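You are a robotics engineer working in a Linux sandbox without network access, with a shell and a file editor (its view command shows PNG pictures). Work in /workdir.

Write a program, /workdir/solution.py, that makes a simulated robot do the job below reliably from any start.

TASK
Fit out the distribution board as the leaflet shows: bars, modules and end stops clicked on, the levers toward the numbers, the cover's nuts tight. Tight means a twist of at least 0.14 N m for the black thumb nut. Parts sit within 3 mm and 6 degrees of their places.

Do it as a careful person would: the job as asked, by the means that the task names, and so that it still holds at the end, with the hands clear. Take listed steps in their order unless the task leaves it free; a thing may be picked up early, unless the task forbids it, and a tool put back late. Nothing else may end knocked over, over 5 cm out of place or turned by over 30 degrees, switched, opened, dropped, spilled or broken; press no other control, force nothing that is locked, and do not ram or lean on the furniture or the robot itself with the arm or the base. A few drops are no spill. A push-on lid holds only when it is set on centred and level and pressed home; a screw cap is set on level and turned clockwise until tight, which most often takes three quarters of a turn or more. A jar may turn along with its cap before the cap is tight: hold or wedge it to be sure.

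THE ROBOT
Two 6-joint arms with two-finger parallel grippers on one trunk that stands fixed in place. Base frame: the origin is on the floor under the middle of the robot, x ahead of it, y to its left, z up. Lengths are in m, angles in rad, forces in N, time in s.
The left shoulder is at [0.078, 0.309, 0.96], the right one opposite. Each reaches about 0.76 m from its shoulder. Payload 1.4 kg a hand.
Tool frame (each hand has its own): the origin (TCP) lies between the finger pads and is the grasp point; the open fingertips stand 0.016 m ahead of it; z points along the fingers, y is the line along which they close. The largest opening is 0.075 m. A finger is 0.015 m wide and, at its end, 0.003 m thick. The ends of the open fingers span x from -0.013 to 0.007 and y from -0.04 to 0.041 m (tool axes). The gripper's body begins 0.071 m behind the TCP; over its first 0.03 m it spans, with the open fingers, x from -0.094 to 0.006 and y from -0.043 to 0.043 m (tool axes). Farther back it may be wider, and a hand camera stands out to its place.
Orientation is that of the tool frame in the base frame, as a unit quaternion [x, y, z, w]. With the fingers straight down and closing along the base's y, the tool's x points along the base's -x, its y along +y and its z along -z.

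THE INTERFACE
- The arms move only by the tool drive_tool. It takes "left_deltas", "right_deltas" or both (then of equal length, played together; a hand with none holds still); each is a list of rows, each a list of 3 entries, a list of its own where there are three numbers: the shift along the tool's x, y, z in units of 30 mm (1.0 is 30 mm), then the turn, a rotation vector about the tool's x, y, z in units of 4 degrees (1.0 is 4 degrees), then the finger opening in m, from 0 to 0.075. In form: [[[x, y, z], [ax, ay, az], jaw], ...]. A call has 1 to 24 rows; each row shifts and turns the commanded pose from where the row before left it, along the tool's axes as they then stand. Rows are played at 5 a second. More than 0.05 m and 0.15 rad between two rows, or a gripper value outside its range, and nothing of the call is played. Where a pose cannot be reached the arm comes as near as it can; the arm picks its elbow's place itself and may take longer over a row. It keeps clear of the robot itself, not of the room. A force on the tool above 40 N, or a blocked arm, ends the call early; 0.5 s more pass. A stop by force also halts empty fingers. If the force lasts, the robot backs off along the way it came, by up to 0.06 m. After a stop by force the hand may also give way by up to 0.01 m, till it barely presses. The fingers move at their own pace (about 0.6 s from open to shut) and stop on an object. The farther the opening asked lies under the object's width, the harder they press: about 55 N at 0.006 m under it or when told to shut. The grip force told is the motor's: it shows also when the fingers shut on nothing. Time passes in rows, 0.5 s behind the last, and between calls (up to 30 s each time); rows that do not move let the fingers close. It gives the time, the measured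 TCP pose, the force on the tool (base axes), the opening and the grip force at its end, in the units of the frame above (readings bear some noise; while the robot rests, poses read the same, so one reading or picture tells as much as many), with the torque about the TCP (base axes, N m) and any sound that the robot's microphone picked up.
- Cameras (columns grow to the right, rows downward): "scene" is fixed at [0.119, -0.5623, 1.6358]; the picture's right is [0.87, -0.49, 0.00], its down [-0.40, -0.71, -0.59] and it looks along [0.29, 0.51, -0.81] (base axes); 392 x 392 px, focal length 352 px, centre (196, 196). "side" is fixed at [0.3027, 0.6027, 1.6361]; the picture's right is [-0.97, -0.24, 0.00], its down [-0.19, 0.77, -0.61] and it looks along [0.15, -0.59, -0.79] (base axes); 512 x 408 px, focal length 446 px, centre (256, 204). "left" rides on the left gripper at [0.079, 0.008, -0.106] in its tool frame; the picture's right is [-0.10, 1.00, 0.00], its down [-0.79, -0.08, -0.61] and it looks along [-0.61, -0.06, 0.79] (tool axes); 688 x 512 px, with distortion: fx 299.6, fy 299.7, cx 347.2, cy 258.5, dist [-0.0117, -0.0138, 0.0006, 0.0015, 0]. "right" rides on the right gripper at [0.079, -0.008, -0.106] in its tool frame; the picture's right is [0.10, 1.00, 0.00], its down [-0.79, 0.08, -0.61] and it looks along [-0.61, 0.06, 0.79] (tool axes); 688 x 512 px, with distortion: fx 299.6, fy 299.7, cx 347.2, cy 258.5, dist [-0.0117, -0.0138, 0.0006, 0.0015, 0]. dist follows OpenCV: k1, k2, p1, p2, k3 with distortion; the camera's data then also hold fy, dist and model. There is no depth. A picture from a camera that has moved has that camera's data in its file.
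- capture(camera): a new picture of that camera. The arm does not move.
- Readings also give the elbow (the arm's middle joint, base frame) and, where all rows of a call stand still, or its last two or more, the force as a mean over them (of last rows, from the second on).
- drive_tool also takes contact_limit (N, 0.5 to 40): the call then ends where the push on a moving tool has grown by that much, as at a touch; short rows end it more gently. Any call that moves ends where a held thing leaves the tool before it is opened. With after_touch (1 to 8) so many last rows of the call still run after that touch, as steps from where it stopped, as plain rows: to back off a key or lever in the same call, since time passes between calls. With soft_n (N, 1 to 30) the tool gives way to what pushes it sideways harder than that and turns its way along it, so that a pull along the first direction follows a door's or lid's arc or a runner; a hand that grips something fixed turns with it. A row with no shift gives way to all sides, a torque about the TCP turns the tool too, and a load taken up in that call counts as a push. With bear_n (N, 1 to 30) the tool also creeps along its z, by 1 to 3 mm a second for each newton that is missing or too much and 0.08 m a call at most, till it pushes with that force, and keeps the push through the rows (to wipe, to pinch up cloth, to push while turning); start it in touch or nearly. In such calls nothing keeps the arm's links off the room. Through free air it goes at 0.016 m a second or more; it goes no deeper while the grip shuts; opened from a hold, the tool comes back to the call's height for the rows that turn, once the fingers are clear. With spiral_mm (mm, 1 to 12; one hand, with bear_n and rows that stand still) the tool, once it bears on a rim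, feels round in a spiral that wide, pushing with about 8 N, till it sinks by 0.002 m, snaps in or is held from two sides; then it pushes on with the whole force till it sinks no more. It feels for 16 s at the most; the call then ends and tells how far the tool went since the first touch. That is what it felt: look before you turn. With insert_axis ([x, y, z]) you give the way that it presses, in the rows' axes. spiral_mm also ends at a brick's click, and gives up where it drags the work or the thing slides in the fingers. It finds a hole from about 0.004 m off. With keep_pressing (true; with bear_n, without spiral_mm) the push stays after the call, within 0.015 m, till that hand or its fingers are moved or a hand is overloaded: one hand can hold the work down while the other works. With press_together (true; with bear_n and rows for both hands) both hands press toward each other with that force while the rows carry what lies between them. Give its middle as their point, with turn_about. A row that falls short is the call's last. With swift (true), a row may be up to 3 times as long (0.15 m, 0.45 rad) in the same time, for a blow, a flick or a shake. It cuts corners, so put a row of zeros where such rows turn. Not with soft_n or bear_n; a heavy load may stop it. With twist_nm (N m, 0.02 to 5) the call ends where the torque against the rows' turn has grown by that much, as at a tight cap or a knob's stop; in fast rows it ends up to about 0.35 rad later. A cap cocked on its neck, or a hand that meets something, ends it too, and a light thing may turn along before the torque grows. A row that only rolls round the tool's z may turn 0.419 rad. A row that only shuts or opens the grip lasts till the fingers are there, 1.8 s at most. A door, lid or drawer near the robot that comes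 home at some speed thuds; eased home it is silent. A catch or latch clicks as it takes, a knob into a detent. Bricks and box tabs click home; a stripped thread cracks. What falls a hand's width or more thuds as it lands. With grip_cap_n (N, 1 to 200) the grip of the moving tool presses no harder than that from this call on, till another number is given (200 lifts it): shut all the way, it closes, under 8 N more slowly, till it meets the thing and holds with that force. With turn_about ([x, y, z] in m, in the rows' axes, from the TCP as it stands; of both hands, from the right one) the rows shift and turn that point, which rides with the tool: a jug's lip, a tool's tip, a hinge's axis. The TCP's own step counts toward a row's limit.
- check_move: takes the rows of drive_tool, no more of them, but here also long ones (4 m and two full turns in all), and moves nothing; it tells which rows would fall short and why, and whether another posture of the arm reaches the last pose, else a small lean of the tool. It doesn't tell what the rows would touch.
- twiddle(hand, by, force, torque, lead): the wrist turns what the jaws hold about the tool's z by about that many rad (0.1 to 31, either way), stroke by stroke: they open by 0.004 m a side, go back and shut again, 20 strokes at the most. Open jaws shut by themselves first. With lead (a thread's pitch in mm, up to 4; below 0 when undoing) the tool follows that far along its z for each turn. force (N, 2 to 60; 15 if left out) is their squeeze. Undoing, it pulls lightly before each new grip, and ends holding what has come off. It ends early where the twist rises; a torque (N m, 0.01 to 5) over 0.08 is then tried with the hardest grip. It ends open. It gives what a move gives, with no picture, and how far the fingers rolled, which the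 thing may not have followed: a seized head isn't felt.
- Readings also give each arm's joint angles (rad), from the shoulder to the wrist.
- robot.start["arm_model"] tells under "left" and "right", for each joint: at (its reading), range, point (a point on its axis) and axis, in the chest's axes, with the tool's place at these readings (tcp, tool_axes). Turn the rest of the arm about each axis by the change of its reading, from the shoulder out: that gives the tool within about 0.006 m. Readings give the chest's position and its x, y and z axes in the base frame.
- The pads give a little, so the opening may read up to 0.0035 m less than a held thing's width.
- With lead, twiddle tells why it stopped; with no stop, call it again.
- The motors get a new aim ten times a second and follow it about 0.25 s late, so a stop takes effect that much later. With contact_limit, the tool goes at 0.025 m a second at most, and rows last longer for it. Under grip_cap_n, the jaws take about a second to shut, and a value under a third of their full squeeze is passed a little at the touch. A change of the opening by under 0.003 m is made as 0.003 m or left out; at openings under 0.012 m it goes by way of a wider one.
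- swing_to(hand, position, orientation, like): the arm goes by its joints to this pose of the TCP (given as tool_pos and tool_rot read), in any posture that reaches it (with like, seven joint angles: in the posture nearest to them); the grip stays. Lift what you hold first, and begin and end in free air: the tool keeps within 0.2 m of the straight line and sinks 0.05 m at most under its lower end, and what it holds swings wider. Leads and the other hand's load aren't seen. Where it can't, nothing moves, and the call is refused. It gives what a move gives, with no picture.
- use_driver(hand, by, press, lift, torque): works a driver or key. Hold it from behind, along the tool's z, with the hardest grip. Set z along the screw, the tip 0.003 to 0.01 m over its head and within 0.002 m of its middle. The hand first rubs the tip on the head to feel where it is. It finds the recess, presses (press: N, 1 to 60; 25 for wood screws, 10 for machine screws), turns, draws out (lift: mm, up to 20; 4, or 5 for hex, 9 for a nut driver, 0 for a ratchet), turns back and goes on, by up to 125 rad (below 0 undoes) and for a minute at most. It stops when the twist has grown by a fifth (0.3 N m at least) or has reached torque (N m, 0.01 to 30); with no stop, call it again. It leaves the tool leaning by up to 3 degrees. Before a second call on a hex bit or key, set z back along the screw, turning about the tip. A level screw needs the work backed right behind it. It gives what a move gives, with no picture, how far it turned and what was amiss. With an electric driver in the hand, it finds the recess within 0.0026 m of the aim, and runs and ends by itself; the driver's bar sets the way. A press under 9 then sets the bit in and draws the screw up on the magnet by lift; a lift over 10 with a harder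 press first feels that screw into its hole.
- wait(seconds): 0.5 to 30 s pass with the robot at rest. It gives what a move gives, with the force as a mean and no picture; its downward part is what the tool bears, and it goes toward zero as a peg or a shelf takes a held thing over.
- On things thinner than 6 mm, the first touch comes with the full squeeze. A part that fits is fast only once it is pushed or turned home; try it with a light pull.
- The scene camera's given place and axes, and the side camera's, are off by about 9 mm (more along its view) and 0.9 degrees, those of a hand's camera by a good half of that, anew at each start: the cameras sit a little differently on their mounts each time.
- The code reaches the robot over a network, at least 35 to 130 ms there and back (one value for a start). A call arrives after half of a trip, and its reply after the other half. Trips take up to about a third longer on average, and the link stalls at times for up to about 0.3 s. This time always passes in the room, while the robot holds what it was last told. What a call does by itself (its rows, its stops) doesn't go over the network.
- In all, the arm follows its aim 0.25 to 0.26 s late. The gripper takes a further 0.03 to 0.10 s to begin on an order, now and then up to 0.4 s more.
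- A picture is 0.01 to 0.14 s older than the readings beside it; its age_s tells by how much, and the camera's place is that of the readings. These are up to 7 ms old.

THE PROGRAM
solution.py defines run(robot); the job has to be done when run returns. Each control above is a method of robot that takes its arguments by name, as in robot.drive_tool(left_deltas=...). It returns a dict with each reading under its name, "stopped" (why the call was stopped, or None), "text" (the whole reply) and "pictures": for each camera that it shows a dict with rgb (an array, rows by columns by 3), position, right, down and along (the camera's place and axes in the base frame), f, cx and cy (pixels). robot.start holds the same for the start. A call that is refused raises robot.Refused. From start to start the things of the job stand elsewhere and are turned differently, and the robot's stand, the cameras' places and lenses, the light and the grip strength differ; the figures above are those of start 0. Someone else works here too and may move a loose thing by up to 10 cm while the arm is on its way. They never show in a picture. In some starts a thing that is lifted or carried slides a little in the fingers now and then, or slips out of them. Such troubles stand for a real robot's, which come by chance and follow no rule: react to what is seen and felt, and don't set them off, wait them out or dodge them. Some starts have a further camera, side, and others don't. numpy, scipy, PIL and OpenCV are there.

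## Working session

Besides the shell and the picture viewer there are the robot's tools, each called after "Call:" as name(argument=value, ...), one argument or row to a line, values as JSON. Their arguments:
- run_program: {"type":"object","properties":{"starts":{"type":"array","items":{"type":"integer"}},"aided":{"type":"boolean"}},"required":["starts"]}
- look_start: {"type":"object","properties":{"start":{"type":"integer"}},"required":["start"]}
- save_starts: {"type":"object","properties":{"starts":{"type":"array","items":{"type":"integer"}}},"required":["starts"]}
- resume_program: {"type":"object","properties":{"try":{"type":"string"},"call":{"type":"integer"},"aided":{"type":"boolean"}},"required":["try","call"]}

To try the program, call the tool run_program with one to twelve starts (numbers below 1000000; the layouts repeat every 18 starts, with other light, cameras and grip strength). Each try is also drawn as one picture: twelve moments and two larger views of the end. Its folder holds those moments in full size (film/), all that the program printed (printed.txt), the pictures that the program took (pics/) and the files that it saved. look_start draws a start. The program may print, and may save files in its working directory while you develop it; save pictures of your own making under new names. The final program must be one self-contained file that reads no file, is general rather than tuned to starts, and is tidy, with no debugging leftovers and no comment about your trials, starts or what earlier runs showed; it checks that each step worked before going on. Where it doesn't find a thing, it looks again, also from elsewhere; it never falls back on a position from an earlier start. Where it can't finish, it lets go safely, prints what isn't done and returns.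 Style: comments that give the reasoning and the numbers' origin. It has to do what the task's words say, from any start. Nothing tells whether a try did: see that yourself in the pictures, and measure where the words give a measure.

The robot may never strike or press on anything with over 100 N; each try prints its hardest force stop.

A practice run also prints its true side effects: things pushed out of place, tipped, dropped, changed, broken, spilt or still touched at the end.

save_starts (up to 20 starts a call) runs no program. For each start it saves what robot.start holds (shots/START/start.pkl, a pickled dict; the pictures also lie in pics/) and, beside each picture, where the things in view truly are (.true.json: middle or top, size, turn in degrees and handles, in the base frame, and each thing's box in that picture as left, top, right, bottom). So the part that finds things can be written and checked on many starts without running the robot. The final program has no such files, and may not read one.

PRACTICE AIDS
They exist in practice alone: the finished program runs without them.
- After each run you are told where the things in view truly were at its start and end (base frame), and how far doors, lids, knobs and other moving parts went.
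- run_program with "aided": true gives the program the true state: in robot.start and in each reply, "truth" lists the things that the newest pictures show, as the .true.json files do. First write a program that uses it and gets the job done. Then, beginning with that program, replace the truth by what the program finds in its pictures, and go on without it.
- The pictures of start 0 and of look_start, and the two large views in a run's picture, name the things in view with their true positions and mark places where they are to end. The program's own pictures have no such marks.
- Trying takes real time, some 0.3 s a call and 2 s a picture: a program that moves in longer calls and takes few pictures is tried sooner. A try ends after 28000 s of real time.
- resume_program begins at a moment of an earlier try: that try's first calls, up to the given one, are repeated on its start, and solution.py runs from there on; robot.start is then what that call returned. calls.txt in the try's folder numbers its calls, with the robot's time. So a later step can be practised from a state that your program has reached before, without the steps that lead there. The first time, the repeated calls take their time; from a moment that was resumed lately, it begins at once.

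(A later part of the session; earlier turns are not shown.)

```bash
cd /workdir; cat src/l_plan.py src/m_seats.py
```

```text
# ---------------------------------------------------------------------------
# Planning a thing's way to its seat. A thing may lie on its side, or where
# only one arm reaches, so it may have to be set down or handed over on the way.
# ---------------------------------------------------------------------------
JAW_ROOM = 12 * MM  # how much wider than the thing the jaws are when they come and go
TIGHT_ROOM = 5 * MM  # the same in the board and wherever else there is little space
SET_DOWN_COST, HAND_OVER_COST = 1.0, 1.2
MEETING = np.array([0.38, 0.0, TABLE_Z + 0.2])  # where the hands meet: high enough to clear the board with either

# One move of a plan: what to do with which arm, the thing's pose then, the tool's pose in the thing's frame,
# the thing's width between the jaws, and how much wider these are when open.
Step = namedtuple("Step", "verb arm T grasp width room")


def hand_spheres(tools, widths):
    """A few balls (centres, radii) round each of a stack of hands, for a quick test of two hands against each other."""
    finger = np.array([(0, 3, 10, 5), (-7, 4, -3, 11), (-12, 6, -20, 17), (-20, 10, -40, 24)])
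    body = [(x, y, -75, 36) for x in (-20, -70) for y in (-20, 20)] + [(-44, 0, -130, 45), (-44, 0, -185, 50), (85, 0, -120, 38)]
    balls = np.vstack([finger, finger * (1, -1, 1, 1), body]) * MM
    centres = balls[:, :3] + widths[:, None, None] / 2 * np.outer([1] * 4 + [-1] * 4 + [0] * len(body), Y)
    return np.einsum("nij,nkj->nki", tools[:, :3, :3], centres) + tools[:, None, :3, 3], balls[:, 3]


def over_table(hand):
    """Whether the fingertips and the gripper's body stay above the table."""
    return height_of(hand) > 0.8 * MM and height_of(hand[2:]) > 4 * MM


def leaning(angle):
    """A turn of the tool about its pads, toward one of the fingers."""
    return pose(PAD, rx(angle)) @ pose(-PAD)


class Planner:
    """Shortest chains over holds (an arm with a grasp). Reach is tested for all at once, room only where it matters."""

    def __init__(self, scene, thing, doubt=0.0, without=(), away_from=None):
        self.scene, self.thing, self.arms, self.away_from = scene, thing, scene.arms, away_from
        self.obstacles = [other for other in scene.others(thing) if other not in without]
        self.holder = next((arm for arm in self.arms if arm.held is thing), None)
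        grasps = Grasps.of(thing.kind)
        self.G, self.width, cost = grasps.T, grasps.width, grasps.cost
        if self.holder:
            self.G, self.width = np.vstack([self.G, [inv(self.holder.grip)]]), np.append(self.width, self.holder.holding)
            cost = np.append(cost, 0.0)
        self.count = len(self.G)
        # After a failure some noise in the costs makes the next plan differ from the last.
        self.cost = np.tile(cost, 2) + doubt * np.random.default_rng().random(2 * self.count)
        if self.holder:
            self.cost[[self.count - 1, -1]] = np.inf

    def arm(self, hold):
        return self.arms[hold // self.count]

    def hand(self, hold, T, room=0.0, back=0.0):
        g = hold % self.count
        return hand_at(self.arm(hold).side, T @ self.G[g] @ pose(-back * Z), min(self.width[g] + room, WIDE_OPEN))

    def reach(self, T, tilt_cost, way_out, chosen=None, lean=0.0):
        """The cost of each hold with the thing at each of a stack of poses. The hand has to get away by `way_out`
        too: straight up, or if that is negative back along its fingers."""
        chosen = np.arange(self.count) if chosen is None else chosen
        tools = T[None] @ (self.G[chosen, None] @ leaning(lean))
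        away = tools.copy()
        away[..., :3, 3] += way_out * (Z if way_out > 0 else tools[..., :3, 2])
        costs = np.full((2, self.count, len(T)), np.inf, np.float32)
        for cost, arm in zip(costs, self.arms):
            room = np.minimum(*(arm.calibration.rough_motors(arm.side, poses_)[1] for poses_ in (tools, away)))
            tilt = np.arccos(np.clip(-tools[..., 2, 2], -1, 1))
            cost[chosen] = np.where(room > 0.1, tilt_cost * tilt ** 2 + 4 * np.maximum(0, 0.45 - room) ** 2, np.inf)
            if way_out < 0:  # each wrist stays on its own side, and above the things on the table
                wrist = tools[..., :3, 3] + tools[..., :3, :3] @ WRIST
                cost[chosen] += np.where((arm.side * (wrist[..., 1] - MEETING[1]) > 0.06) & (wrist[..., 2] > MEETING[2]), 0, np.inf)
        return costs.reshape(2 * self.count, len(T))

    def crowding(self, hand, least):
        """A cost for the hand's nearness to other things; infinite under the least gap."""
        if not over_table(hand):
            return np.inf
        free = clearance(hand, self.obstacles, 10 * MM)
        return np.inf if free < least else 0.5 * (1 - free / (10 * MM)) ** 2

    def access(self, hold, T, lean=0.0):
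        """A cost for getting the open jaws round the thing, and how much room they can have."""
        g, side = hold % self.count, self.arm(hold).side
        tool = T @ self.G[g] @ leaning(lean)
        # The arm is soft, so a fingertip that meets the base's floor a millimetre early does no harm.
        for room, least, rise, extra in ((JAW_ROOM, 2, 0, 0.0), (TIGHT_ROOM, 0.8, not self.thing.flat, 0.5)):
            hand = hand_at(side, shifted(tool, rise * MM * Z), self.width[g] + room)
            if not lean or clearance(hand, [Body(self.thing.shape, T)], 2 * MM) > least * MM / 2:
                cost = self.crowding(hand, least * MM)
                if cost < np.inf:
                    return cost + extra, room
        return np.inf, 0.0

    def starts(self):
        """The cost of taking the thing from where it lies with each hold, and the manner: the lean and the jaws' room.

        The cover lies beyond the reach of an upright hand, but its thin rib lines up with leaning jaws as they shut.
        A thing that is propped up does not need jaws that slant just as it does, either.
        """
        if self.holder:
            return np.where(np.arange(2 * self.count) == (self.arms.index(self.holder) + 1) * self.count - 1, 0.0, np.inf), None
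        thing = self.thing
        most = 35 if thing.shape is COVER else 0 if thing.flat else 10
        leans = np.arange(-most, most + 1, 5) * DEG
        cost = self.cost[:, None] + np.hstack([self.reach(thing.T[None], 0.3, 0.04, lean=lean) + abs(lean) for lean in leans])
        room = np.zeros(cost.shape)
        for hold, k in zip(*np.nonzero(np.isfinite(cost))):
            extra, room[hold, k] = self.access(hold, thing.T, leans[k])
            cost[hold, k] += extra
        return cost.min(1), [(leans[k], room[hold, k]) for hold, k in enumerate(cost.argmin(1))]

    def finishes(self, seat):
        """The cost of fitting the thing with each hold, and which of its like poses that is for.

        The bars' holders are so far off that a bar may have to lean a little until it is pressed on.
        """
        leans = (0, 4, -4, 8, -8) if self.thing.kind.name.endswith(" bar") else (0,)
        targets = np.array([seat @ turn @ pose(R=ry(lean * DEG)) for turn in self.thing.kind.same for lean in leans])
        cost = self.reach(targets, 1.2, 0.04) + np.tile(np.square(leans) / 25, len(self.thing.kind.same))
        if self.thing.shape is NUT:  # there has to be room to turn it
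            cost += np.max([self.reach(targets @ pose(R=rz(angle * DEG)), 1.2, 0.01) for angle in (-30, 30)], 0)
        cost[cost > cost.min(1, keepdims=True) + 1] = np.inf
        for hold, k in zip(*np.nonzero(np.isfinite(cost))):
            # The jaws' pads give by a millimetre, so a finger that laps onto a neighbour's face would catch on it.
            least = (0.3 if hold % self.count == self.count - 1 and self.holder else 1.5) * MM
            cost[hold, k] += self.crowding(self.hand(hold, targets[k], -2 * MM), least) / 2
            if np.isfinite(cost[hold, k]):
                cost[hold, k] += self.crowding(self.hand(hold, targets[k], TIGHT_ROOM), least - 1 * MM) / 2
        return cost.min(1), targets[cost.argmin(1)]

    def free_places(self):
        """Spots on the bare table that suit the left arm, the right arm or both, each with its distance to the nearest thing."""
        scene = self.scene
        low, high = scene.table_low + 0.04, np.minimum(scene.table_high - 0.04, (0.2, 0.5))
        spots = np.mgrid[low[0]:high[0]:0.015, low[1]:high[1]:0.015].reshape(2, -1).T
        spots = apply(scene.base.T, np.column_stack([spots, np.zeros(len(spots))]))
        outlines = [footprint(body) for body in self.obstacles]
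        free = np.array([min(-cv2.pointPolygonTest(outline, (x, y), True) for outline in outlines) for x, y, _ in spots])
        left, right = (np.linalg.norm((spots - shoulder(side))[:, :2], axis=1) for side in (1, -1))
        usable, places = (free > 0.025) & (np.minimum(left, right) < 0.56), []
        if self.away_from:
            usable &= np.linalg.norm(spots - self.away_from.middle(), axis=1) > 0.22
        for distance in (np.maximum(left, right), left, right) * 8:
            if usable.any():
                k = np.where(usable, np.minimum(free, 0.07) - 0.4 * np.maximum(0, distance - 0.42), -1).argmax()
                places.append((spots[k], free[k]))
                usable &= np.linalg.norm(spots - spots[k], axis=1) > 0.04
        return places

    def set_downs(self):
        """Poses on the table, and the cost of each hold at each."""
        kind, places, targets, costs = self.thing.kind, self.free_places(), [], []
        yaws = turns(2, np.arange(0, 360, 30) * DEG)
        for rest in kind.rests[kind.shape is BUSBAR:]:  # the busbar cannot stand on its pins
            above = [g for g in range(self.count) if over_table(self.hand(g, shifted(rest, TABLE_Z * Z), JAW_ROOM))]
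            for spot, free in places if above else ():
                stack = poses(spot, yaws) @ rest
                stack = stack[[clearance([Body(kind.shape, T)], self.obstacles, 0.012) >= 0.012 for T in stack]]
                targets += list(stack)
                costs.append(self.reach(stack, 0.3, 0.04, np.array(above)) + np.float32(3 * max(0, 0.07 - free)))
        return targets, np.hstack(costs + [np.full((2 * self.count, 1), np.inf, np.float32)])

    def hand_overs(self):
        """For each pair of a left and a right grasp, the cost of holding the thing with both, and its pose then."""
        targets = poses(MEETING, Rotation.random(400, random_state=0).as_matrix()) @ pose(-self.thing.shape.middle)
        left, right = np.split(np.hstack([self.reach(part, 0.1, -0.04) for part in np.split(targets, 8)]), 2)
        centres, radii = hand_spheres(self.G, self.width + JAW_ROOM / 2)
        costs, best = np.full((self.count, self.count), np.inf, np.float32), np.zeros((self.count, self.count), int)
        for g in range(self.count):
            free = (cdist(centres[g], centres.reshape(-1, 3)).reshape(len(radii), self.count, -1) - radii).min(2)
            free = (free - radii[:, None]).min(0)
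            both = left[g] + right[free > 0]
            costs[g, free > 0] = both.min(1) + 0.3 * np.maximum(0, 1 - free[free > 0] / 0.015)
            best[g, free > 0] = both.argmin(1)
        return costs, best, targets

    def hands_fit(self, a, b):
        """Whether each of two hands can come and go along its fingers while the other holds the thing."""
        here = np.eye(4)
        return all(clearance(self.hand(moving, here, JAW_ROOM, back), self.hand(still, here), 5 * MM) > 4 * MM
                   and clearance(self.hand(moving, here, JAW_ROOM, back), [Body(self.thing.shape, here)], 3 * MM) > 2 * MM
                   for moving, still in ((a, b), (b, a)) for back in (0, 0.015, 0.035))

    def step(self, verb, hold, T, lean=0.0, room=JAW_ROOM):
        return Step(verb, self.arm(hold), T, self.G[hold % self.count] @ leaning(lean), self.width[hold % self.count], room)

    def plan(self, seat, park=False):
        """The cheapest steps to the seat and their cost. To park the thing, they begin by setting it down."""
        (start, manners), n = self.starts(), self.count
        finish, seats = self.finishes(seat)
        if not (np.isfinite(start).any() and np.isfinite(finish).any()):
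            return [], np.inf
        first = [] if self.holder else ["pick"]
        hold = (start + finish).argmin()
        if start[hold] + finish[hold] < start.min() + finish.min() + SET_DOWN_COST and not park:
            return [self.step(verb, hold, self.thing.T, *manners[hold]) for verb in first] + [self.step("fit", hold, seats[hold])], (start + finish)[hold]
        places, on_table = self.set_downs()
        pairs, best, meetings = self.hand_overs()
        checked = set()
        for _ in range(600):
            # Costs after 0, 1, 2 and 3 changes of hold, with the way each was reached.
            levels, ways = [start], []
            for level in range(3):
                have = np.nonzero(np.isfinite(levels[-1]))[0]
                if not len(have) or (level == 2 and np.isfinite(levels[2] + finish).any()):
                    break
                put = levels[-1][have, None] + on_table[have]
                taken = on_table + put.min(0) + np.float32(SET_DOWN_COST)
                given = np.vstack([pairs + levels[-1][n:], pairs.T + levels[-1][:n]]) + np.float32(HAND_OVER_COST)
                if park and level == 0:
                    given[:] = np.inf
                place, giver = taken.argmin(1), given.argmin(1) + n * (np.arange(2 * n) < n)
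                by_table = taken.min(1) <= given.min(1)
                ways.append((np.where(by_table, have[put.argmin(0)][place], giver), np.where(by_table, place, -1)))
                levels.append(np.minimum(taken.min(1), given.min(1)) + self.cost)
            totals = np.array(levels) + finish
            totals[:int(park)] = np.inf
            level, hold = np.unravel_index(totals.argmin(), totals.shape)
            total, steps, sound = totals[level, hold], [self.step("fit", hold, seats[hold])], True
            if not np.isfinite(total):
                break
            for before, place in ways[:level][::-1]:
                before, place = before[hold], place[hold]
                if place >= 0:
                    steps = [self.step("set down", before, places[place]), self.step("pick", hold, places[place])] + steps
                    for key in {(before, place), (hold, place)} - checked:
                        checked.add(key)
                        extra = self.crowding(self.hand(key[0], places[place], JAW_ROOM), 5 * MM)
                        on_table[key] += extra
                        sound &= extra < 0.05
                else:
                    pair = min(before, hold), max(before, hold) - n
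                    steps = [self.step("offer", before, meetings[best[pair]]), self.step("take", hold, meetings[best[pair]])] + steps
                    if not self.hands_fit(before, hold):
                        pairs[pair], sound = np.inf, False
                hold = before
            if sound:
                if DEBUG: print('   plan iterations', _)
                return [self.step(verb, hold, self.thing.T, *manners[hold]) for verb in first] + steps, total
        return [], np.inf

    def slides(self):
        """Level shifts along which the thing meets nothing and stays on the table."""
        thing, scene, shifts = self.thing, self.scene, []
        lifted = Body(thing.shape, shifted(thing.T, (not thing.flat) * 2 * MM * Z))
        least = min(5 * MM, clearance([lifted], self.obstacles) - 0.5 * MM)
        for angle in np.arange(0, 360, 15) * DEG + heading(scene.base.T):
            for length in (0.01, *np.arange(0.02, 0.22, 0.02)):
                moved = Body(thing.shape, shifted(lifted.T, length * rz(angle) @ X))
                inside = [(apply(inv(scene.base.T), body.middle())[:2] - scene.table_low).min() for body in (thing, moved)]
                if clearance([moved], self.obstacles) < least or inside[1] < min(inside[0], 0.04):
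                    break
                shifts.append(length * rz(angle) @ X)
        return shifts

    def finger_presses(self, arm, out):
        """Poses of the shut hand with a fingertip on the thing's top, the best first. Rolled on its side, the hand
        can tilt farthest and so reach farthest."""
        thing, found = self.thing, []
        top = thing.middle() + Z * (1 - cast([thing], thing.middle() + Z, -Z[None], TABLE)[0][0])
        ring = [7 * MM * rz(a) @ X - 1 * MM * Z for a in np.arange(6)]
        points = [top] + [top - d * out for d in (0.008, 0.016, 0.024) if thing.shape.depth(apply(inv(thing.T), top - d * out + ring)).max() < 0]
        tips = np.vstack([apply(finger.T, finger.shape.corners) for finger in fingers_at(FINGERS, np.eye(4), 0)])
        tips = tips[tips[:, 2] > 0.016]
        for swerve, tilt, roll in itertools.product(range(-30, 31, 15), range(0, 71, 5), range(-90, 91, 45)):
            R = rz(math.atan2(out[1], out[0]) + swerve * DEG) @ ry(-tilt * DEG) @ rz(math.pi + roll * DEG) @ DOWN
            lowest = tips[tips @ R[2] < (tips @ R[2]).min() + 0.1 * MM].mean(0)
            for point in points:
                T = pose(point - R @ lowest, R)
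                room = arm.calibration.rough_motors(arm.side, T)[1]
                if room > 0.1:
                    found.append((0.3 * (tilt * DEG) ** 2 + 4 * max(0, 0.45 - room) ** 2 + 10 * norm(point - top), T))
        return [T for _, T in sorted(found, key=lambda entry: entry[0])]

    def drag(self):
        """A step that draws the thing, with a fingertip pressed on its top, to where a hand can take it, or failing
        that a good way nearer; or None."""
        thing = self.thing
        arm = min(self.arms, key=lambda arm: norm(thing.middle() - shoulder(arm.side)))
        out = (thing.middle() - shoulder(arm.side)) * (1, 1, 0)
        shifts = self.slides() if apply(thing.T, thing.shape.corners)[:, 2].max() < TABLE_Z + 0.04 else []  # else it would tip
        above = [g for g in range(self.count) if over_table(self.hand(g, thing.T, JAW_ROOM))]
        if not (shifts and above):
            return None

        def free(T):
            hand = hand_at(arm.side, T, 0)
            return (arm.calibration.rough_motors(arm.side, T)[1] > 0.1 and height_of(hand[2:]) > 6 * MM
                    and clearance(hand[2:], self.obstacles, 7 * MM) > 6 * MM and clearance(hand[:2], self.obstacles, 4 * MM) > 3 * MM)

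        presses = list(itertools.islice(filter(free, self.finger_presses(arm, unit(out))), 40))
        ends = np.array([shifted(thing.T, shift) for shift in shifts])
        picks = self.cost[:, None] + self.reach(ends, 0.3, 0.04, np.array(above))
        options = []
        for shift, end, cost in zip(shifts, ends, picks.T):
            holds = [hold for hold in np.argsort(cost)[:10 if thing.flat else 60] if np.isfinite(cost[hold])]
            worth = min((cost[hold] + self.access(hold, end)[0] for hold in holds), default=np.inf)
            if worth < np.inf or norm(out + shift) < norm(out) - 0.03 and norm(out) > 0.56:
                options.append((min(worth, 10 * norm(out + shift)) + 3 * norm(shift), shift, end))
        for _, shift, end in sorted(options, key=lambda entry: entry[0]):
            for T in presses:
                if all(free(shifted(T, share * shift)) for share in np.arange(1, 0, -0.02 / norm(shift))):
                    return Step("drag", arm, end, inv(thing.T) @ T, 0.0, 0.0)
        return None


def blocker_of(scene, thing):
    """The loose thing that most keeps the hands from another, which they can neither take nor drag; or None."""
    side = 1 if thing.middle()[1] > 0 else -1
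    way = thing.middle() + 0.07 * unit((shoulder(side) - thing.middle()) * (1, 1, 0))
    near = [other for other in scene.things if other is not thing and not other.fitted and other.shape is not COVER
            and norm(other.middle() - way) < 0.17]
    near.sort(key=lambda other: norm(other.middle() - way))
    for without in [[other] for other in near] + [near[:count] for count in range(2, len(near) + 1)]:
        planner = Planner(scene, thing, without=without)
        if np.isfinite(planner.starts()[0]).any() or planner.drag():
            return min(without, key=lambda other: norm(other.middle() - shoulder(side)))
    return None


# The leaflet's steps in their order: what goes where (mm, in the board's frame).
SEATS = ([("blue bar", (61, 62, 12.4)), ("green bar", (61, -62, 12.4)), ("cable entry", (-78, 60, 3.5)), ("cable entry", (-78, -60, 3.5)),
          ("main switch", (0, 90, FOOT)), ("leakage breaker", (0, 54, FOOT))]
         + [(band + " breaker", (0, 27 - 18 * k, FOOT)) for k, band in enumerate(BANDS[2:])]
         + [("blank module", (0, -99, FOOT)), ("end stop", (0, 115, FOOT)), ("end stop", (0, -115, FOOT)),
            ("busbar", (-36.5, -27, FOOT + 46 - 7.4)), ("cover", (0, 0, WALL_TOP)),
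            ("thumb nut", (0, STUD_Y, 68)), ("thumb nut", (0, -STUD_Y, 68))])
```

```bash
cd /workdir; cat dev/dv.py dev/xp.py dev/head.txt dev/build.py dev/survey_prog.py; cat tmp/p.py
```

```text
"""development helpers"""
import sys,pickle,glob,os,time
for _f in sorted(glob.glob('/workdir/src/[a-y]_*.py')): exec(compile(open(_f).read(),_f,'exec'))
DEBUG=False
np.set_printoptions(precision=3,suppress=True,linewidth=170)
def cam_pose(p): 
    U,_,V=np.linalg.svd(np.column_stack([p['right'],p['down'],p['along']])); return pose(p['position'],U@V)
def grid(ims,n):
    ims=list(ims); h=max(i.shape[0] for i in ims); w=max(i.shape[1] for i in ims)
    ims=[cv2.copyMakeBorder(i,0,h-i.shape[0],0,w-i.shape[1],0) for i in ims]
    while len(ims)%n: ims.append(np.zeros_like(ims[0]))
    return np.vstack([np.hstack(ims[i:i+n]) for i in range(0,len(ims),n)])
def overlay(view,bodies,others,table,size=None,s=2,label='',pad=25,gamma=1.0,full=False):
    es=[Edges(view,[b],[o for o in list(bodies)+list(others) if o is not b],table,limit=3000) for b in bodies]
    uv=np.vstack([view.project(e.P) for e in es])
    x0=y0=0; x1,y1=view.size
    if len(uv) and not full:
        x0,y0=np.maximum(uv.min(0)-pad,0).astype(int); x1,y1=np.minimum(uv.max(0)+pad,view.size).astype(int)
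    if size: s=min(size[0]/(x1-x0),size[1]/(y1-y0))
    im=np.ascontiguousarray(view.rgb[y0:y1,x0:x1,::-1])
    if gamma!=1: im=(255*(im/255.)**gamma).astype('u1')
    im=cv2.resize(im,None,fx=s,fy=s,interpolation=cv2.INTER_CUBIC)
    for e in es:
        if not len(e): continue
        uv,n,_=e.in_picture(view,e.P)
        for u,m in zip(uv,n):
            c=(u-[x0,y0]+0.5)*s-0.5; t=np.array([-m[1],m[0]])*2
            cv2.line(im,tuple(np.round((c-t)*16).astype(int)),tuple(np.round((c+t)*16).astype(int)),(255,0,255),1,cv2.LINE_AA,4)
    im=np.ascontiguousarray(im[::-1,::-1]); cv2.putText(im,label,(3,14),0,0.5,(0,255,255),1); return im
def rectify(view,T,xr,yr,z,res,grid_mm=10):
    """picture on plane z of frame T; X up, Y left (mm)"""
    xs=np.arange(xr[1],xr[0],-res); ys=np.arange(yr[1],yr[0],-res)
    P=np.stack(np.broadcast_arrays(xs[:,None],ys[None,:],float(z)),-1)*MM
    uv=view.project(apply(T,P)).astype('f4'); im=cv2.remap(np.ascontiguousarray(view.rgb[...,::-1]),uv[...,0],uv[...,1],cv2.INTER_CUBIC)
    if grid_mm:
      for x in range(int(np.ceil(xr[0]/grid_mm))*grid_mm,int(xr[1]),grid_mm):
        cv2.putText(im,str(x),(0,int((xr[1]-x)/res)+4),0,0.35,(0,255,255))
        for y in range(int(np.ceil(yr[0]/grid_mm))*grid_mm,int(yr[1]),grid_mm): cv2.circle(im,(int(round((yr[1]-y)/res)),int(round((xr[1]-x)/res))),1,(255,0,255),-1)
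      for y in range(int(np.ceil(yr[0]/grid_mm))*grid_mm,int(yr[1]),grid_mm): cv2.putText(im,str(y),(int((yr[1]-y)/res)-8,10),0,0.35,(0,255,255))
    return im
def refit_planes(shape,items,table,fixed=(),iters=4,sig=1.5,verbose=True,ps=0.01):
    """items: (view, T, others). Free offsets of all planes, with per-view poses. Prints changes."""
    nP=len(shape.planes); d=np.zeros(nP); tw=np.zeros((len(items),6))
    E=[Edges(v,[Body(shape,T)],o,(table if table is not None else T),limit=3000) for v,T,o in items]
    for it in range(iters):
        span=[4,3,2.5,2,2,2][it]; N=nP+6*len(items); rows=[];res=[];ws=[]
        for k,((v,T,o),e) in enumerate(zip(items,E)):
            src=shape.source[e.index]; i1=shape.first[src[:,0]]+src[:,1]; i2=shape.first[src[:,0]]+src[:,2]
            A=np.stack([shape.planes[i1,:3],shape.planes[i2,:3]],1).astype(float); Ai=T[:3,:3]@np.linalg.pinv(A)
            P=e.P+Ai[:,:,0]*d[i1,None]+Ai[:,:,1]*d[i2,None]; P=apply(twisted(np.eye(4),tw[k],T[:3,3]),P)
            off,found,gain=e.measure(v,P,span); J=np.zeros((len(P),N)); r=np.arange(len(P))
            J[r,i1]=np.einsum('ij,ij->i',Ai[:,:,0],e.side)*gain; J[r,i2]=np.einsum('ij,ij->i',Ai[:,:,1],e.side)*gain
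            J[:,nP+6*k:nP+6*k+6]=np.hstack([e.side,np.cross(P-T[:3,3],e.side)])*gain[:,None]
            rows.append(J); res.append(off); ws.append(found**2*e.weight*4)
        J=np.vstack(rows); r=np.concatenate(res); w0=np.concatenate(ws)
        pr=np.r_[np.full(nP,1/(sig*MM)**2),np.tile([1/ps**2]*3+[1/.03**2]*3,len(items))]
        for k,s in enumerate(shape.solids):
            sl=slice(shape.first[k],shape.first[k]+len(s.planes))
            if s.print_only: pr[sl][np.abs(s.planes[:,2])>.9]=1e10
        for k,n in fixed:
            s=shape.solids[k]; pr[shape.first[k]:shape.first[k]+len(s.planes)][np.abs(s.planes[:,:3]@n)>.9]=1e11
        x=np.r_[d,tw.ravel()]; st=np.zeros(N)
        for _ in range(4):
            w=w0/(1+((r-J@st)/(0.35*span))**2)**2; H=J.T@(J*w[:,None])+np.diag(pr); st=np.linalg.solve(H,J.T@(w*r)-pr*x)
        x+=st; d=x[:nP]; tw=x[nP:].reshape(-1,6)
    sd=np.sqrt(np.diag(np.linalg.inv(H)))[:nP]; names=list(COLOURS)
    for k,s in enumerate(shape.solids):
        if s.smooth and len(s.planes)>8:
            sl=slice(shape.first[k],shape.first[k]+len(s.planes)); n=s.planes[:,:3]; m=np.abs(n[:,2])<.5
            W=1/sd[sl][m]; c=np.linalg.lstsq(np.c_[n[m,:2],np.ones(m.sum())]*W[:,None],d[sl][m]*W,rcond=None)[0]
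            top=np.argmax(n[:,2]); print(k,names[s.paint],'rod centre',np.round((s.corners.mean(0)[:2]+c[:2])*1e3,1),'dr %.1f'%(c[2]*1e3),'top %.1f'%((s.corners[:,2].max()+d[sl][top])*1e3)); continue
        out=[]
        for ax in range(3):
            for sg in(-1,1):
                j=np.argmax(s.planes[:,ax]*sg); g=shape.first[k]+j
                out.append(('%6.1f'%(sg*(-s.planes[j,3]+d[g])*1e3))+('?' if sd[g]>0.6*MM else ' '))
        print('%2d %-8s'%(k,names[s.paint]),'x',out[0],out[1],'y',out[2],out[3],'z',out[4],out[5])
    return [twisted(T,t) for (v,T,o),t in zip(items,tw)]
def logged(fn):
    import traceback
    def run(robot):
        sys.stdout=open('log.txt','w',buffering=1); t0=time.time()
        try: fn(robot)
        except Exception: traceback.print_exc(file=sys.stdout); sys.__stdout__.write('EXC\n')
        print('wall %.0f cpu %.0f'%(time.time()-t0,time.process_time()))
    return run
def make_arms(robot):
    cal=Calibration(); L,R=Arm(robot,'left',cal),Arm(robot,'right',cal); L.other,R.other=R,L; return cal,L,R
class Counted:
    """robot wrapper that counts calls and logs them"""
    def __init__(s,robot,n=0): s.__dict__.update(robot=robot,n=n,verbose=False,t=0)
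    def __getattr__(s,k):
        v=getattr(s.robot,k)
        if not callable(v) or k=='Refused': return v
        def f(**kw):
            s.n+=1; r=v(**kw); s.t=r.get('time_s',s.t)
            extra={x:r[x] for x in r if not x.startswith(('left_','right_','chest','left joints allow','right joints allow','taken')) and x not in('time_s','text','pictures','stopped','truth')}
            if extra or r.get('stopped'): print('   [call %d %s]'%(s.n,k),r.get('stopped'),extra)
            return r
        return f
def _ids():
    d={'kind:'+k:v for k,v in KINDS.items()}; d.update({'shape:'+k:v.shape for k,v in KINDS.items()}); d.update(basekind=BASE_KIND,base=BASE,rest=REST); return d
def save_state(name,obj,robot):
    ids={id(v):k for k,v in _ids().items()}; ids[id(robot)]='robot'
    class P(pickle.Pickler):
        def persistent_id(s,o): return ids.get(id(o))
    P(open(name+'.state','wb')).dump((obj,robot.n)); print('STATE',name,'at call',robot.n,'t',robot.t)
def load_state(path,robot):
    ids=_ids(); ids['robot']=robot
    class U(pickle.Unpickler):
        def persistent_load(s,k): return ids[k]
    obj,robot.n=U(open(path,'rb')).load(); return obj
class Stub: pass
def offline(state,start):
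    """load a state offline; gives (obj, viewer) where viewer(path, jaw) makes a View from a saved picture"""
    import json
    robot=Stub(); robot.start=pickle.load(open(f'/workdir/shots/{start}/start.pkl','rb'))
    o=load_state(state,robot); sc=o[0] if isinstance(o,tuple) else o
    cal,L,R=make_arms(robot); m0={'left':L.mount,'right':R.mount}
    def viewer(path,jaw):
        p=json.load(open(path.replace('.png','.json'))); p['rgb']=cv2.imread(path)[...,::-1].copy()
        a=[a for a in sc.arms if a.name in os.path.basename(path)][0]
        a.q=inverse(a.side,camera_pose(p)@inv(m0[a.name]))[0]; a.width=jaw
        return sc.view(a,p)
    return o,viewer
"""helpers for experiments"""
def costs(arm,kind,T):
    g=Grasps.of(kind); tools=T@g.T
    room=np.minimum(arm.calibration.rough_motors(arm.side,tools)[1],arm.calibration.rough_motors(arm.side,tools+np.outer([0,0,.04,0],[0,0,0,1]))[1])
    return np.where(room>0.08,g.cost+0.3*np.arccos(-tools[:,2,2].clip(-1,1))**2+0.5*np.maximum(0,.4-room),np.inf)
def choose(sc,arm,thing,seats,ok=None,extra=()):
    g=Grasps.of(thing.kind); best=[]
    for S in seats:
        c=costs(arm,thing.kind,thing.T)+costs(arm,thing.kind,S)
        best+=[(c[i],i,S) for i in np.nonzero(np.isfinite(c))[0] if ok is None or ok(S@g.T[i],g.T[i])]
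    for c,i,S in sorted(best,key=lambda e:e[0]):
        a=gap(hand_at(arm.side,thing.T@g.T[i],g.width[i]+12*MM),sc.others(thing)); b=gap(hand_at(arm.side,S@g.T[i],g.width[i]-2*MM),sc.others(thing)+list(extra))
        if a>2.5*MM and b>1.5*MM: print('grasp',i,'cost %.2f'%c,'gaps',a,b,'at',apply(g.T[i],PAD)/MM,'z',(S@g.T[i])[:3,2],'x',(S@g.T[i])[:3,0]); return g.T[i],g.width[i],S
    raise Trouble('no grasp')
def travel(sc,arm,T):
    obstacles=sc.others(arm.held)+arm.other.bodies()
    r=arm.follow(route(arm,T,obstacles)); return r
def look(sc,arm,name=None):
    v=sc.view(arm)
    if arm.held: arm.held.T=arm.tool()@arm.grip
    f=sc.anchor(v); print('   anchor %.2f/%d'%(f.score,f.count),f.twist[:3]/MM,f.twist[3:]/DEG)
    if arm.held: sc.locate_held(v)
    if name: cv2.imwrite(name+'.png',overlay(v,[sc.base]+sc.things,sc.fixtures,TABLE,s=1.3,full=True))
    return v
def pick(sc,arm,thing,G,w,lift=0.04):
    arm.jaw=min(WIDE_OPEN,w+14*MM)
    top=(apply(thing.T,thing.shape.corners)[:,2].max()-TABLE_Z)
    for k in range(2):
        T=thing.T@G; up=max(0.02,top+0.012-height_of(hand_at(arm.side,T,arm.jaw)))
        if k==0: travel(sc,arm,shifted(T,up*Z))
        else: arm.settle(shifted(T,up*Z),1.5*MM,PAD,1)
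        v=look(sc,arm); sc.locate(v,thing)
    T=thing.T@G; arm.follow(arm.line(T,6*MM)); arm.settle(T,1.2*MM,PAD,3,1.0)
    r=arm.set_jaw(max(0,w-10*MM)); print('closed',arm.width,r[arm.name+'_grip_force'],(apply(arm.tool(),PAD)-apply(T,PAD))/MM)
    arm.held=thing; arm.grip=inv(arm.tool())@thing.T
    arm.follow(arm.line(shifted(T,lift*Z),8*MM)); print('lifted',arm.width)
def where(arm,S):
    d=inv(S)@arm.tool()@arm.grip; return 'off %s turn %s F %s w %.1f'%((d[:3,3]/MM).round(1),(rotvec(d[:3,:3])/DEG).round(1),arm.force,arm.width/MM)
def get(sc,name,near=None):
    c=[t for t in sc.things if t.kind.name==name]
    return min(c,key=lambda t:norm(t.middle()[:2]-near)) if near is not None else c[0]

def load(path,robot):
    o=load_state(path,robot); sc=o[0] if isinstance(o,tuple) else o
    for a in sc.arms:
        if not isinstance(a.lag,Lag): a.lag=Lag(a.side)
    return o
def hover(sc,a,S,h,name=None,point=(0,0,0)):
    T=shifted(S,h*Z)@inv(a.grip); a.follow(a.line(T,5*MM)); a.settle(T,1.5*MM,apply(a.grip,point),2); look(sc,a,name)
    T=shifted(S,h*Z)@inv(a.grip); a.settle(T,0.6*MM,apply(a.grip,point),5); print('hover',where(a,S))
def lower(a,S,depth=3*MM):
    a.follow(a.line(shifted(S,-depth*Z)@inv(a.grip),3*MM),free=False); print('lowered',where(a,S))
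def press(a,S,newtons,point):
    q=a.q.copy(); off=a.push(-newtons*Z,point)
    r=play({a:[q+off*s for s in (0.2,0.4,0.6,0.8,1,1,1)]}); print('pressed',newtons,where(a,S),r.get(a.name+'_mean force'))
    heard=r.get('heard')
    r=play({a:[q+off*s for s in (0.6,0.3,0.1)]}); print('eased',where(a,S))
    return heard
def release(sc,a,S,name='after'):
    w=a.width+8*MM; a.set_jaw(w); t=a.held; t.T=S; a.held=None
    a.follow(a.line(shifted(a.tool(),0.035*Z),6*MM)); v=look(sc,a); t.flat=False; sc.locate(v,t); d=inv(S)@t.T; print('rests at',d[:3,3]/MM,rotvec(d[:3,:3])/DEG)
    if name: cv2.imwrite(name+'.png',overlay(v,[sc.base]+sc.things,sc.fixtures,TABLE,s=1.3,full=True))
def resync(a,up=0.0):
    """after a call that moved the command by itself"""
    T=forward(a.side,a.q); T=shifted(T,up*Z)
    r=a.robot.swing_to(hand=a.name,position=T[:3,3].tolist(),orientation=Rotation.from_matrix(T[:3,:3]).as_quat().tolist(),like=np.insert(a.q,2,0).tolist())
    a.aim=T; a.command=inverse(a.side,T)[0]; a.read(r); a.other.read(r); return r
def spiral(a,S,mm=5,n=8,rows=3):
    ax=(a.aim[:3,:3].T@(forward(a.side,a.q)[:3,:3]@a.tool()[:3,:3].T@-Z))
    r=play({a:[a.command]*rows},bear_n=n,spiral_mm=mm,insert_axis=ax.tolist()); print('spiral',where(a,S),'t',r['time_s'],'|',r['text'][:300].replace('\n',' / '))
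    a.command=a.q.copy(); a.aim=forward(a.side,a.q); return r
def fix_arms(sc):
    for a in sc.arms:
        if not hasattr(a,'holding'): a.holding=0.0
def drag_pose(sc,arm,thing,point,shift):
    best=(-9,None); obst=sc.others(thing)
    out=unit((point-shoulder(arm.side))*(1,1,0)); az=math.atan2(out[1],out[0])
    for tilt in range(20,70,5):
      for roll in (0,45,-45,90,-90):
        for d in (-20,0,20):
            R=rz(az+d*DEG)@ry(-tilt*DEG)@rz(roll*DEG+math.pi)@DOWN
            C=np.vstack([apply(b.T,b.shape.corners) for b in fingers_at(FINGERS,pose(R=R),0)]); C=C[C@R[:,2]>0.016]; low=C[C[:,2]<C[:,2].min()+1e-4].mean(0)
            T=pose(point-low,R); room=min(arm.calibration.rough_motors(arm.side,shifted(T,v))[1] for v in (0*Z,shift,0.03*Z))
            if room<0.05: continue
            g=min(min(height_of(h[2:]),clearance(h,obst,0.015)) for h in (hand_at(arm.side,shifted(T,s*shift),0) for s in(0,.5,1)))
            sc_=min(room,0.5)+g*30-0.002*tilt
            if g>3*MM and sc_>best[0]: best=(sc_,T,tilt,roll,d,room,g)
    print('drag pose',best[2:]); return best[1]
import sys; sys.path.insert(0,'/workdir/dev'); import build; lib=build.load(); globals().update({k:v for k,v in vars(lib).items() if not k.startswith('__')})
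"""concatenate src into dev/lib.py (with dev helpers) and import it"""
import glob,sys,os,importlib.util
def source(): return ''.join(open(f).read() for f in sorted(glob.glob('/workdir/src/[a-y]_*.py')))
def load():
    import types
    m=types.ModuleType('lib'); sys.modules['lib']=m
    for f in ('dv','xp'): exec(compile(open('/workdir/dev/%s.py'%f).read(),'/workdir/dev/%s.py'%f,'exec'),m.__dict__)
    return m
import sys; sys.path.insert(0,'/workdir/dev'); import build; lib=build.load(); globals().update({k:v for k,v in vars(lib).items() if not k.startswith('__')})
SURVEY=[[0.06,0.34,1.5,1.37,1.42,0.03],[0.18,0.58,1.33,1.1,2.0,-1.75],[0.55,0.41,1.66,0.84,2.26,-1.88],[0.38,0.45,1.45,1.25,1.6,0.6],[0.08,0.72,1.19,1.26,0.9,1.82],[-0.31,0.68,1.44,0.73,0.97,1.93]]
@logged
def run(robot):
    robot=Counted(robot); cal,L,R=make_arms(robot); sc=Scene(cal,(L,R)); views=[]
    for k,q in enumerate(SURVEY):
        q=np.array(q); play({L:[q,q],R:[q,q]})
        if k==0:
            shots={L:[],R:[]}
            for w in (0.04,0.012,None):
                for a in (L,R): shots[a].append((a.picture(),a.width)); a.jaw=w or a.jaw
                if w: play({L:[q]*3,R:[q]*3})
            for a in (L,R): calibrate_camera(a,shots[a])
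        views+=[sc.view(a) for a in (L,R)]
    views=[views[2*k+j] for k in (0,3,4,2,5,1) for j in(0,1)]
    sc.calibrate(views)
    for v in views: sc.anchor(v)
    sc.find_fixtures(views); sc.find_things(views)
    q=np.array([-0.5,0.1,1.68,1.35,1.58,-0.3]); play({L:[q,q],R:[q,q]})
    for t in sc.things: print(t.kind.name,t.middle(),t.score)
    save_state('survey',sc,robot)
exec(open('dev/replay.py').read())
def layout(s):
    sc,views=load(s); sc.calibration.x,sc.calibration.P,sc.calibration.seen_at,Ts=pickle.load(open(f'tmp/cal{s}.pkl','rb')); sc.follow_board()
    lay=pickle.load(open(f'tmp/layout{s}.pkl','rb'))
    for n,T,flat in lay[:-1]: sc.things.append(Thing(KINDS[n],sc.base.T@T)); sc.things[-1].flat=flat
    sc.table_low=np.array([-.205,-.38]); sc.table_high=np.array([.38,.6])
    sc.fixtures=[Body(REST,sc.base.T@pose((-.135,0,0))),Body(Shape([Solid([(x,dy,z) for x,z in((297,0),(405,310),(480,0)) for dy in(-240,240)],'unknown')],8),sc.base.T)]
    return sc
def show(steps):
    return ' '.join('%s%s%d/%d'%(x.verb[:2],x.arm.name[0].upper(),round(np.degrees(np.arccos(np.clip(-(x.T@x.grasp)[2,2],-1,1)))),round(x.width/MM))+'!'*bool(x.room<.01) for x in steps)
if __name__=='__main__':
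  DEBUG=len(sys.argv)==2
  for s in map(int,sys.argv[1:]):
    sc=layout(s); out=[]; t0=time.time()
    bb=[t for t in sc.things if t.kind.name=='busbar'][0]
    if overlap(bb,sc.base)>0.5:
        steps,c=Planner(sc,bb).plan(sc.base.T@pose((-.0365,-.027,.0446)),park=True)
        if not steps and (d:=Planner(sc,bb).drag()): out.append('drag %s'%((d.T-bb.T)[:2,3]/MM)); bb.T=d.T; steps,c=Planner(sc,bb).plan(sc.base.T@pose((-.0365,-.027,.0446)),park=True)
        out.append('park: %s %.1f'%(show(steps),c))
        if steps: bb.T=steps[1].T
        else: sc.things.remove(bb)
    for name,p in SEATS:
        S=sc.base.T@pose(np.array(p)*MM); t1=time.time()
        c=[t for t in sc.things if t.kind.name==name and not t.fitted]
        if not c: out.append(name+' absent'); continue
        t=min(c,key=lambda t:-np.sign(p[1])*t.middle()[1] if 'breaker' not in name else -t.middle()[1])
        pre=''
        for _ in range(6):
            P=Planner(sc,t); steps,c=P.plan(S)
            if steps: break
            if np.isfinite(P.starts()[0]).any(): break
            d=P.drag()
            if d: pre+='drag%d/%d '%(norm(d.T[:3,3]-t.T[:3,3])/MM,np.degrees(np.arccos(-(t.T@d.grasp)[2,2]))); t.T=d.T; continue
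            b=blocker_of(sc,t)
            if not b: break
            st,c2=Planner(sc,b,away_from=t).plan(sc.base.T@pose(np.array(dict(SEATS)[b.kind.name])*MM),park=True); pre+='[move %s %s] '%(b.kind.name,show(st[:2]))
            if not st: break
            b.T=st[1].T
        txt='%s: %s%s %.1f'%(name[:2]+name[-3:],pre,show(steps),c)
        if not steps: txt+=' FAIL start %d finish %d at %s'%(np.isfinite(P.starts()[0]).sum(),np.isfinite(P.finishes(S)[0]).sum(),t.middle()[:2])
        if not steps: txt+=' alone %d'%np.isfinite(Planner(sc,t,without=[x for x in sc.things if not x.fitted and x.kind.name!='cover']).starts()[0]).sum()
        if DEBUG: print(txt,'%.1fs'%(time.time()-t1))
        if not steps or pre or c>3.9 or name=='busbar': out.append(txt)
        t.T=S; t.fitted=True
    print(s,'%.0fs'%(time.time()-t0),' | '.join(out),flush=True)
```

View /workdir/start0/pics/000_side.png

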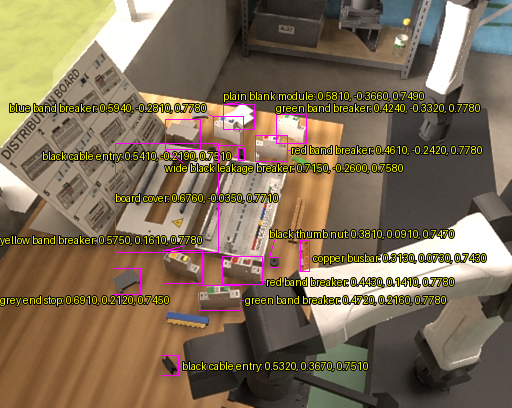

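```bash
cd /workdir; cat dev/replay.py; ls tmp | head -80; df -h /workdir | tail -1
```

```text
exec(open('/workdir/dev/dv.py').read())
class Stub: pass
def load(s):
    log=pickle.load(open(sorted(glob.glob(f'/workdir/runs/0[12][126]_start{s}/log.pkl'))[-1],'rb'))
    robot=Stub(); robot.start=pickle.load(open(f'/workdir/shots/{s}/start.pkl','rb'))
    cal,L,R=make_arms(robot)
    sc=Scene(cal,(L,R)); views=[]
    for e in log: e['pic']['rgb']=cv2.imdecode(e['pic']['png'],1)
    for a in(L,R): calibrate_camera(a,[(e['pic'],e['w']) for e in log if e['h']==a.name][:3])
    sv=[e for e in log if e['tag']=='survey']
    for l,r in zip(sv[::2],sv[1::2]):
        L.q,L.width,R.q,R.width=l['q'],l['w'],r['q'],r['w']
        views+=[sc.view(L,l['pic']),sc.view(R,r['pic'])]
    order=[0,3,4,2,5,1]; views=[views[2*k+j] for k in order for j in(0,1)]
    return sc,views
def ready(s):
    """calibrated scene and views, cached"""
    sc,views=load(s); f=f'/workdir/tmp/cal{s}.pkl'
    if os.path.exists(f):
        sc.calibration.x,sc.calibration.P,sc.calibration.seen_at,Ts=pickle.load(open(f,'rb')); sc.follow_board()
        for v,T in zip(views,Ts):
            sc.place_camera(v); m=T@inv(v.T); v.T=T; v.hand=[Body(b.shape,m@b.T) for b in v.hand]
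    else:
        sc.calibrate(views)
        for v in views: sc.place_camera(v); sc.anchor(v)
        pickle.dump((sc.calibration.x,sc.calibration.P,sc.calibration.seen_at,[v.T for v in views]),open(f,'wb'))
    return sc,views
Ts.pkl
a.png
b.png
b1.py
b2.py
b3.py
bb0.png
bb1.png
bb10.png
bb11.png
bb12.png
bb13.png
bb14.png
bb15.png
bb16.png
bb17.png
bb2.png
bb3.png
bb4.png
bb5.png
bb6.png
bb7.png
bb8.png
bb9.png
c.png
cal0.pkl
cal1.pkl
cal10.pkl
cal11.pkl
cal12.pkl
cal13.pkl
cal14.pkl
cal15.pkl
cal16.pkl
cal17.pkl
cal2.pkl
cal3.pkl
cal4.pkl
cal5.pkl
cal6.pkl
cal7.pkl
cal8.pkl
cal9.pkl
camT.pkl
d1.py
d2.py
d3.py
d4.py
d5.py
det0.png
det1.png
det2.png
det3.png
det4.png
det5.png
det6.png
det7.png
det8.png
det9.png
e1.py
e2.py
e3.py
e4.py
fing.pkl
fing.py
layout0.pkl
layout1.pkl
layout10.pkl
layout11.pkl
layout12.pkl
layout13.pkl
layout14.pkl
layout15.pkl
layout16.pkl
layout17.pkl
layout2.pkl
layout3.pkl
layout4.pkl
layout5.pkl
layout6.pkl
/dev/vda        252G  2.2G   79G   3% /
```

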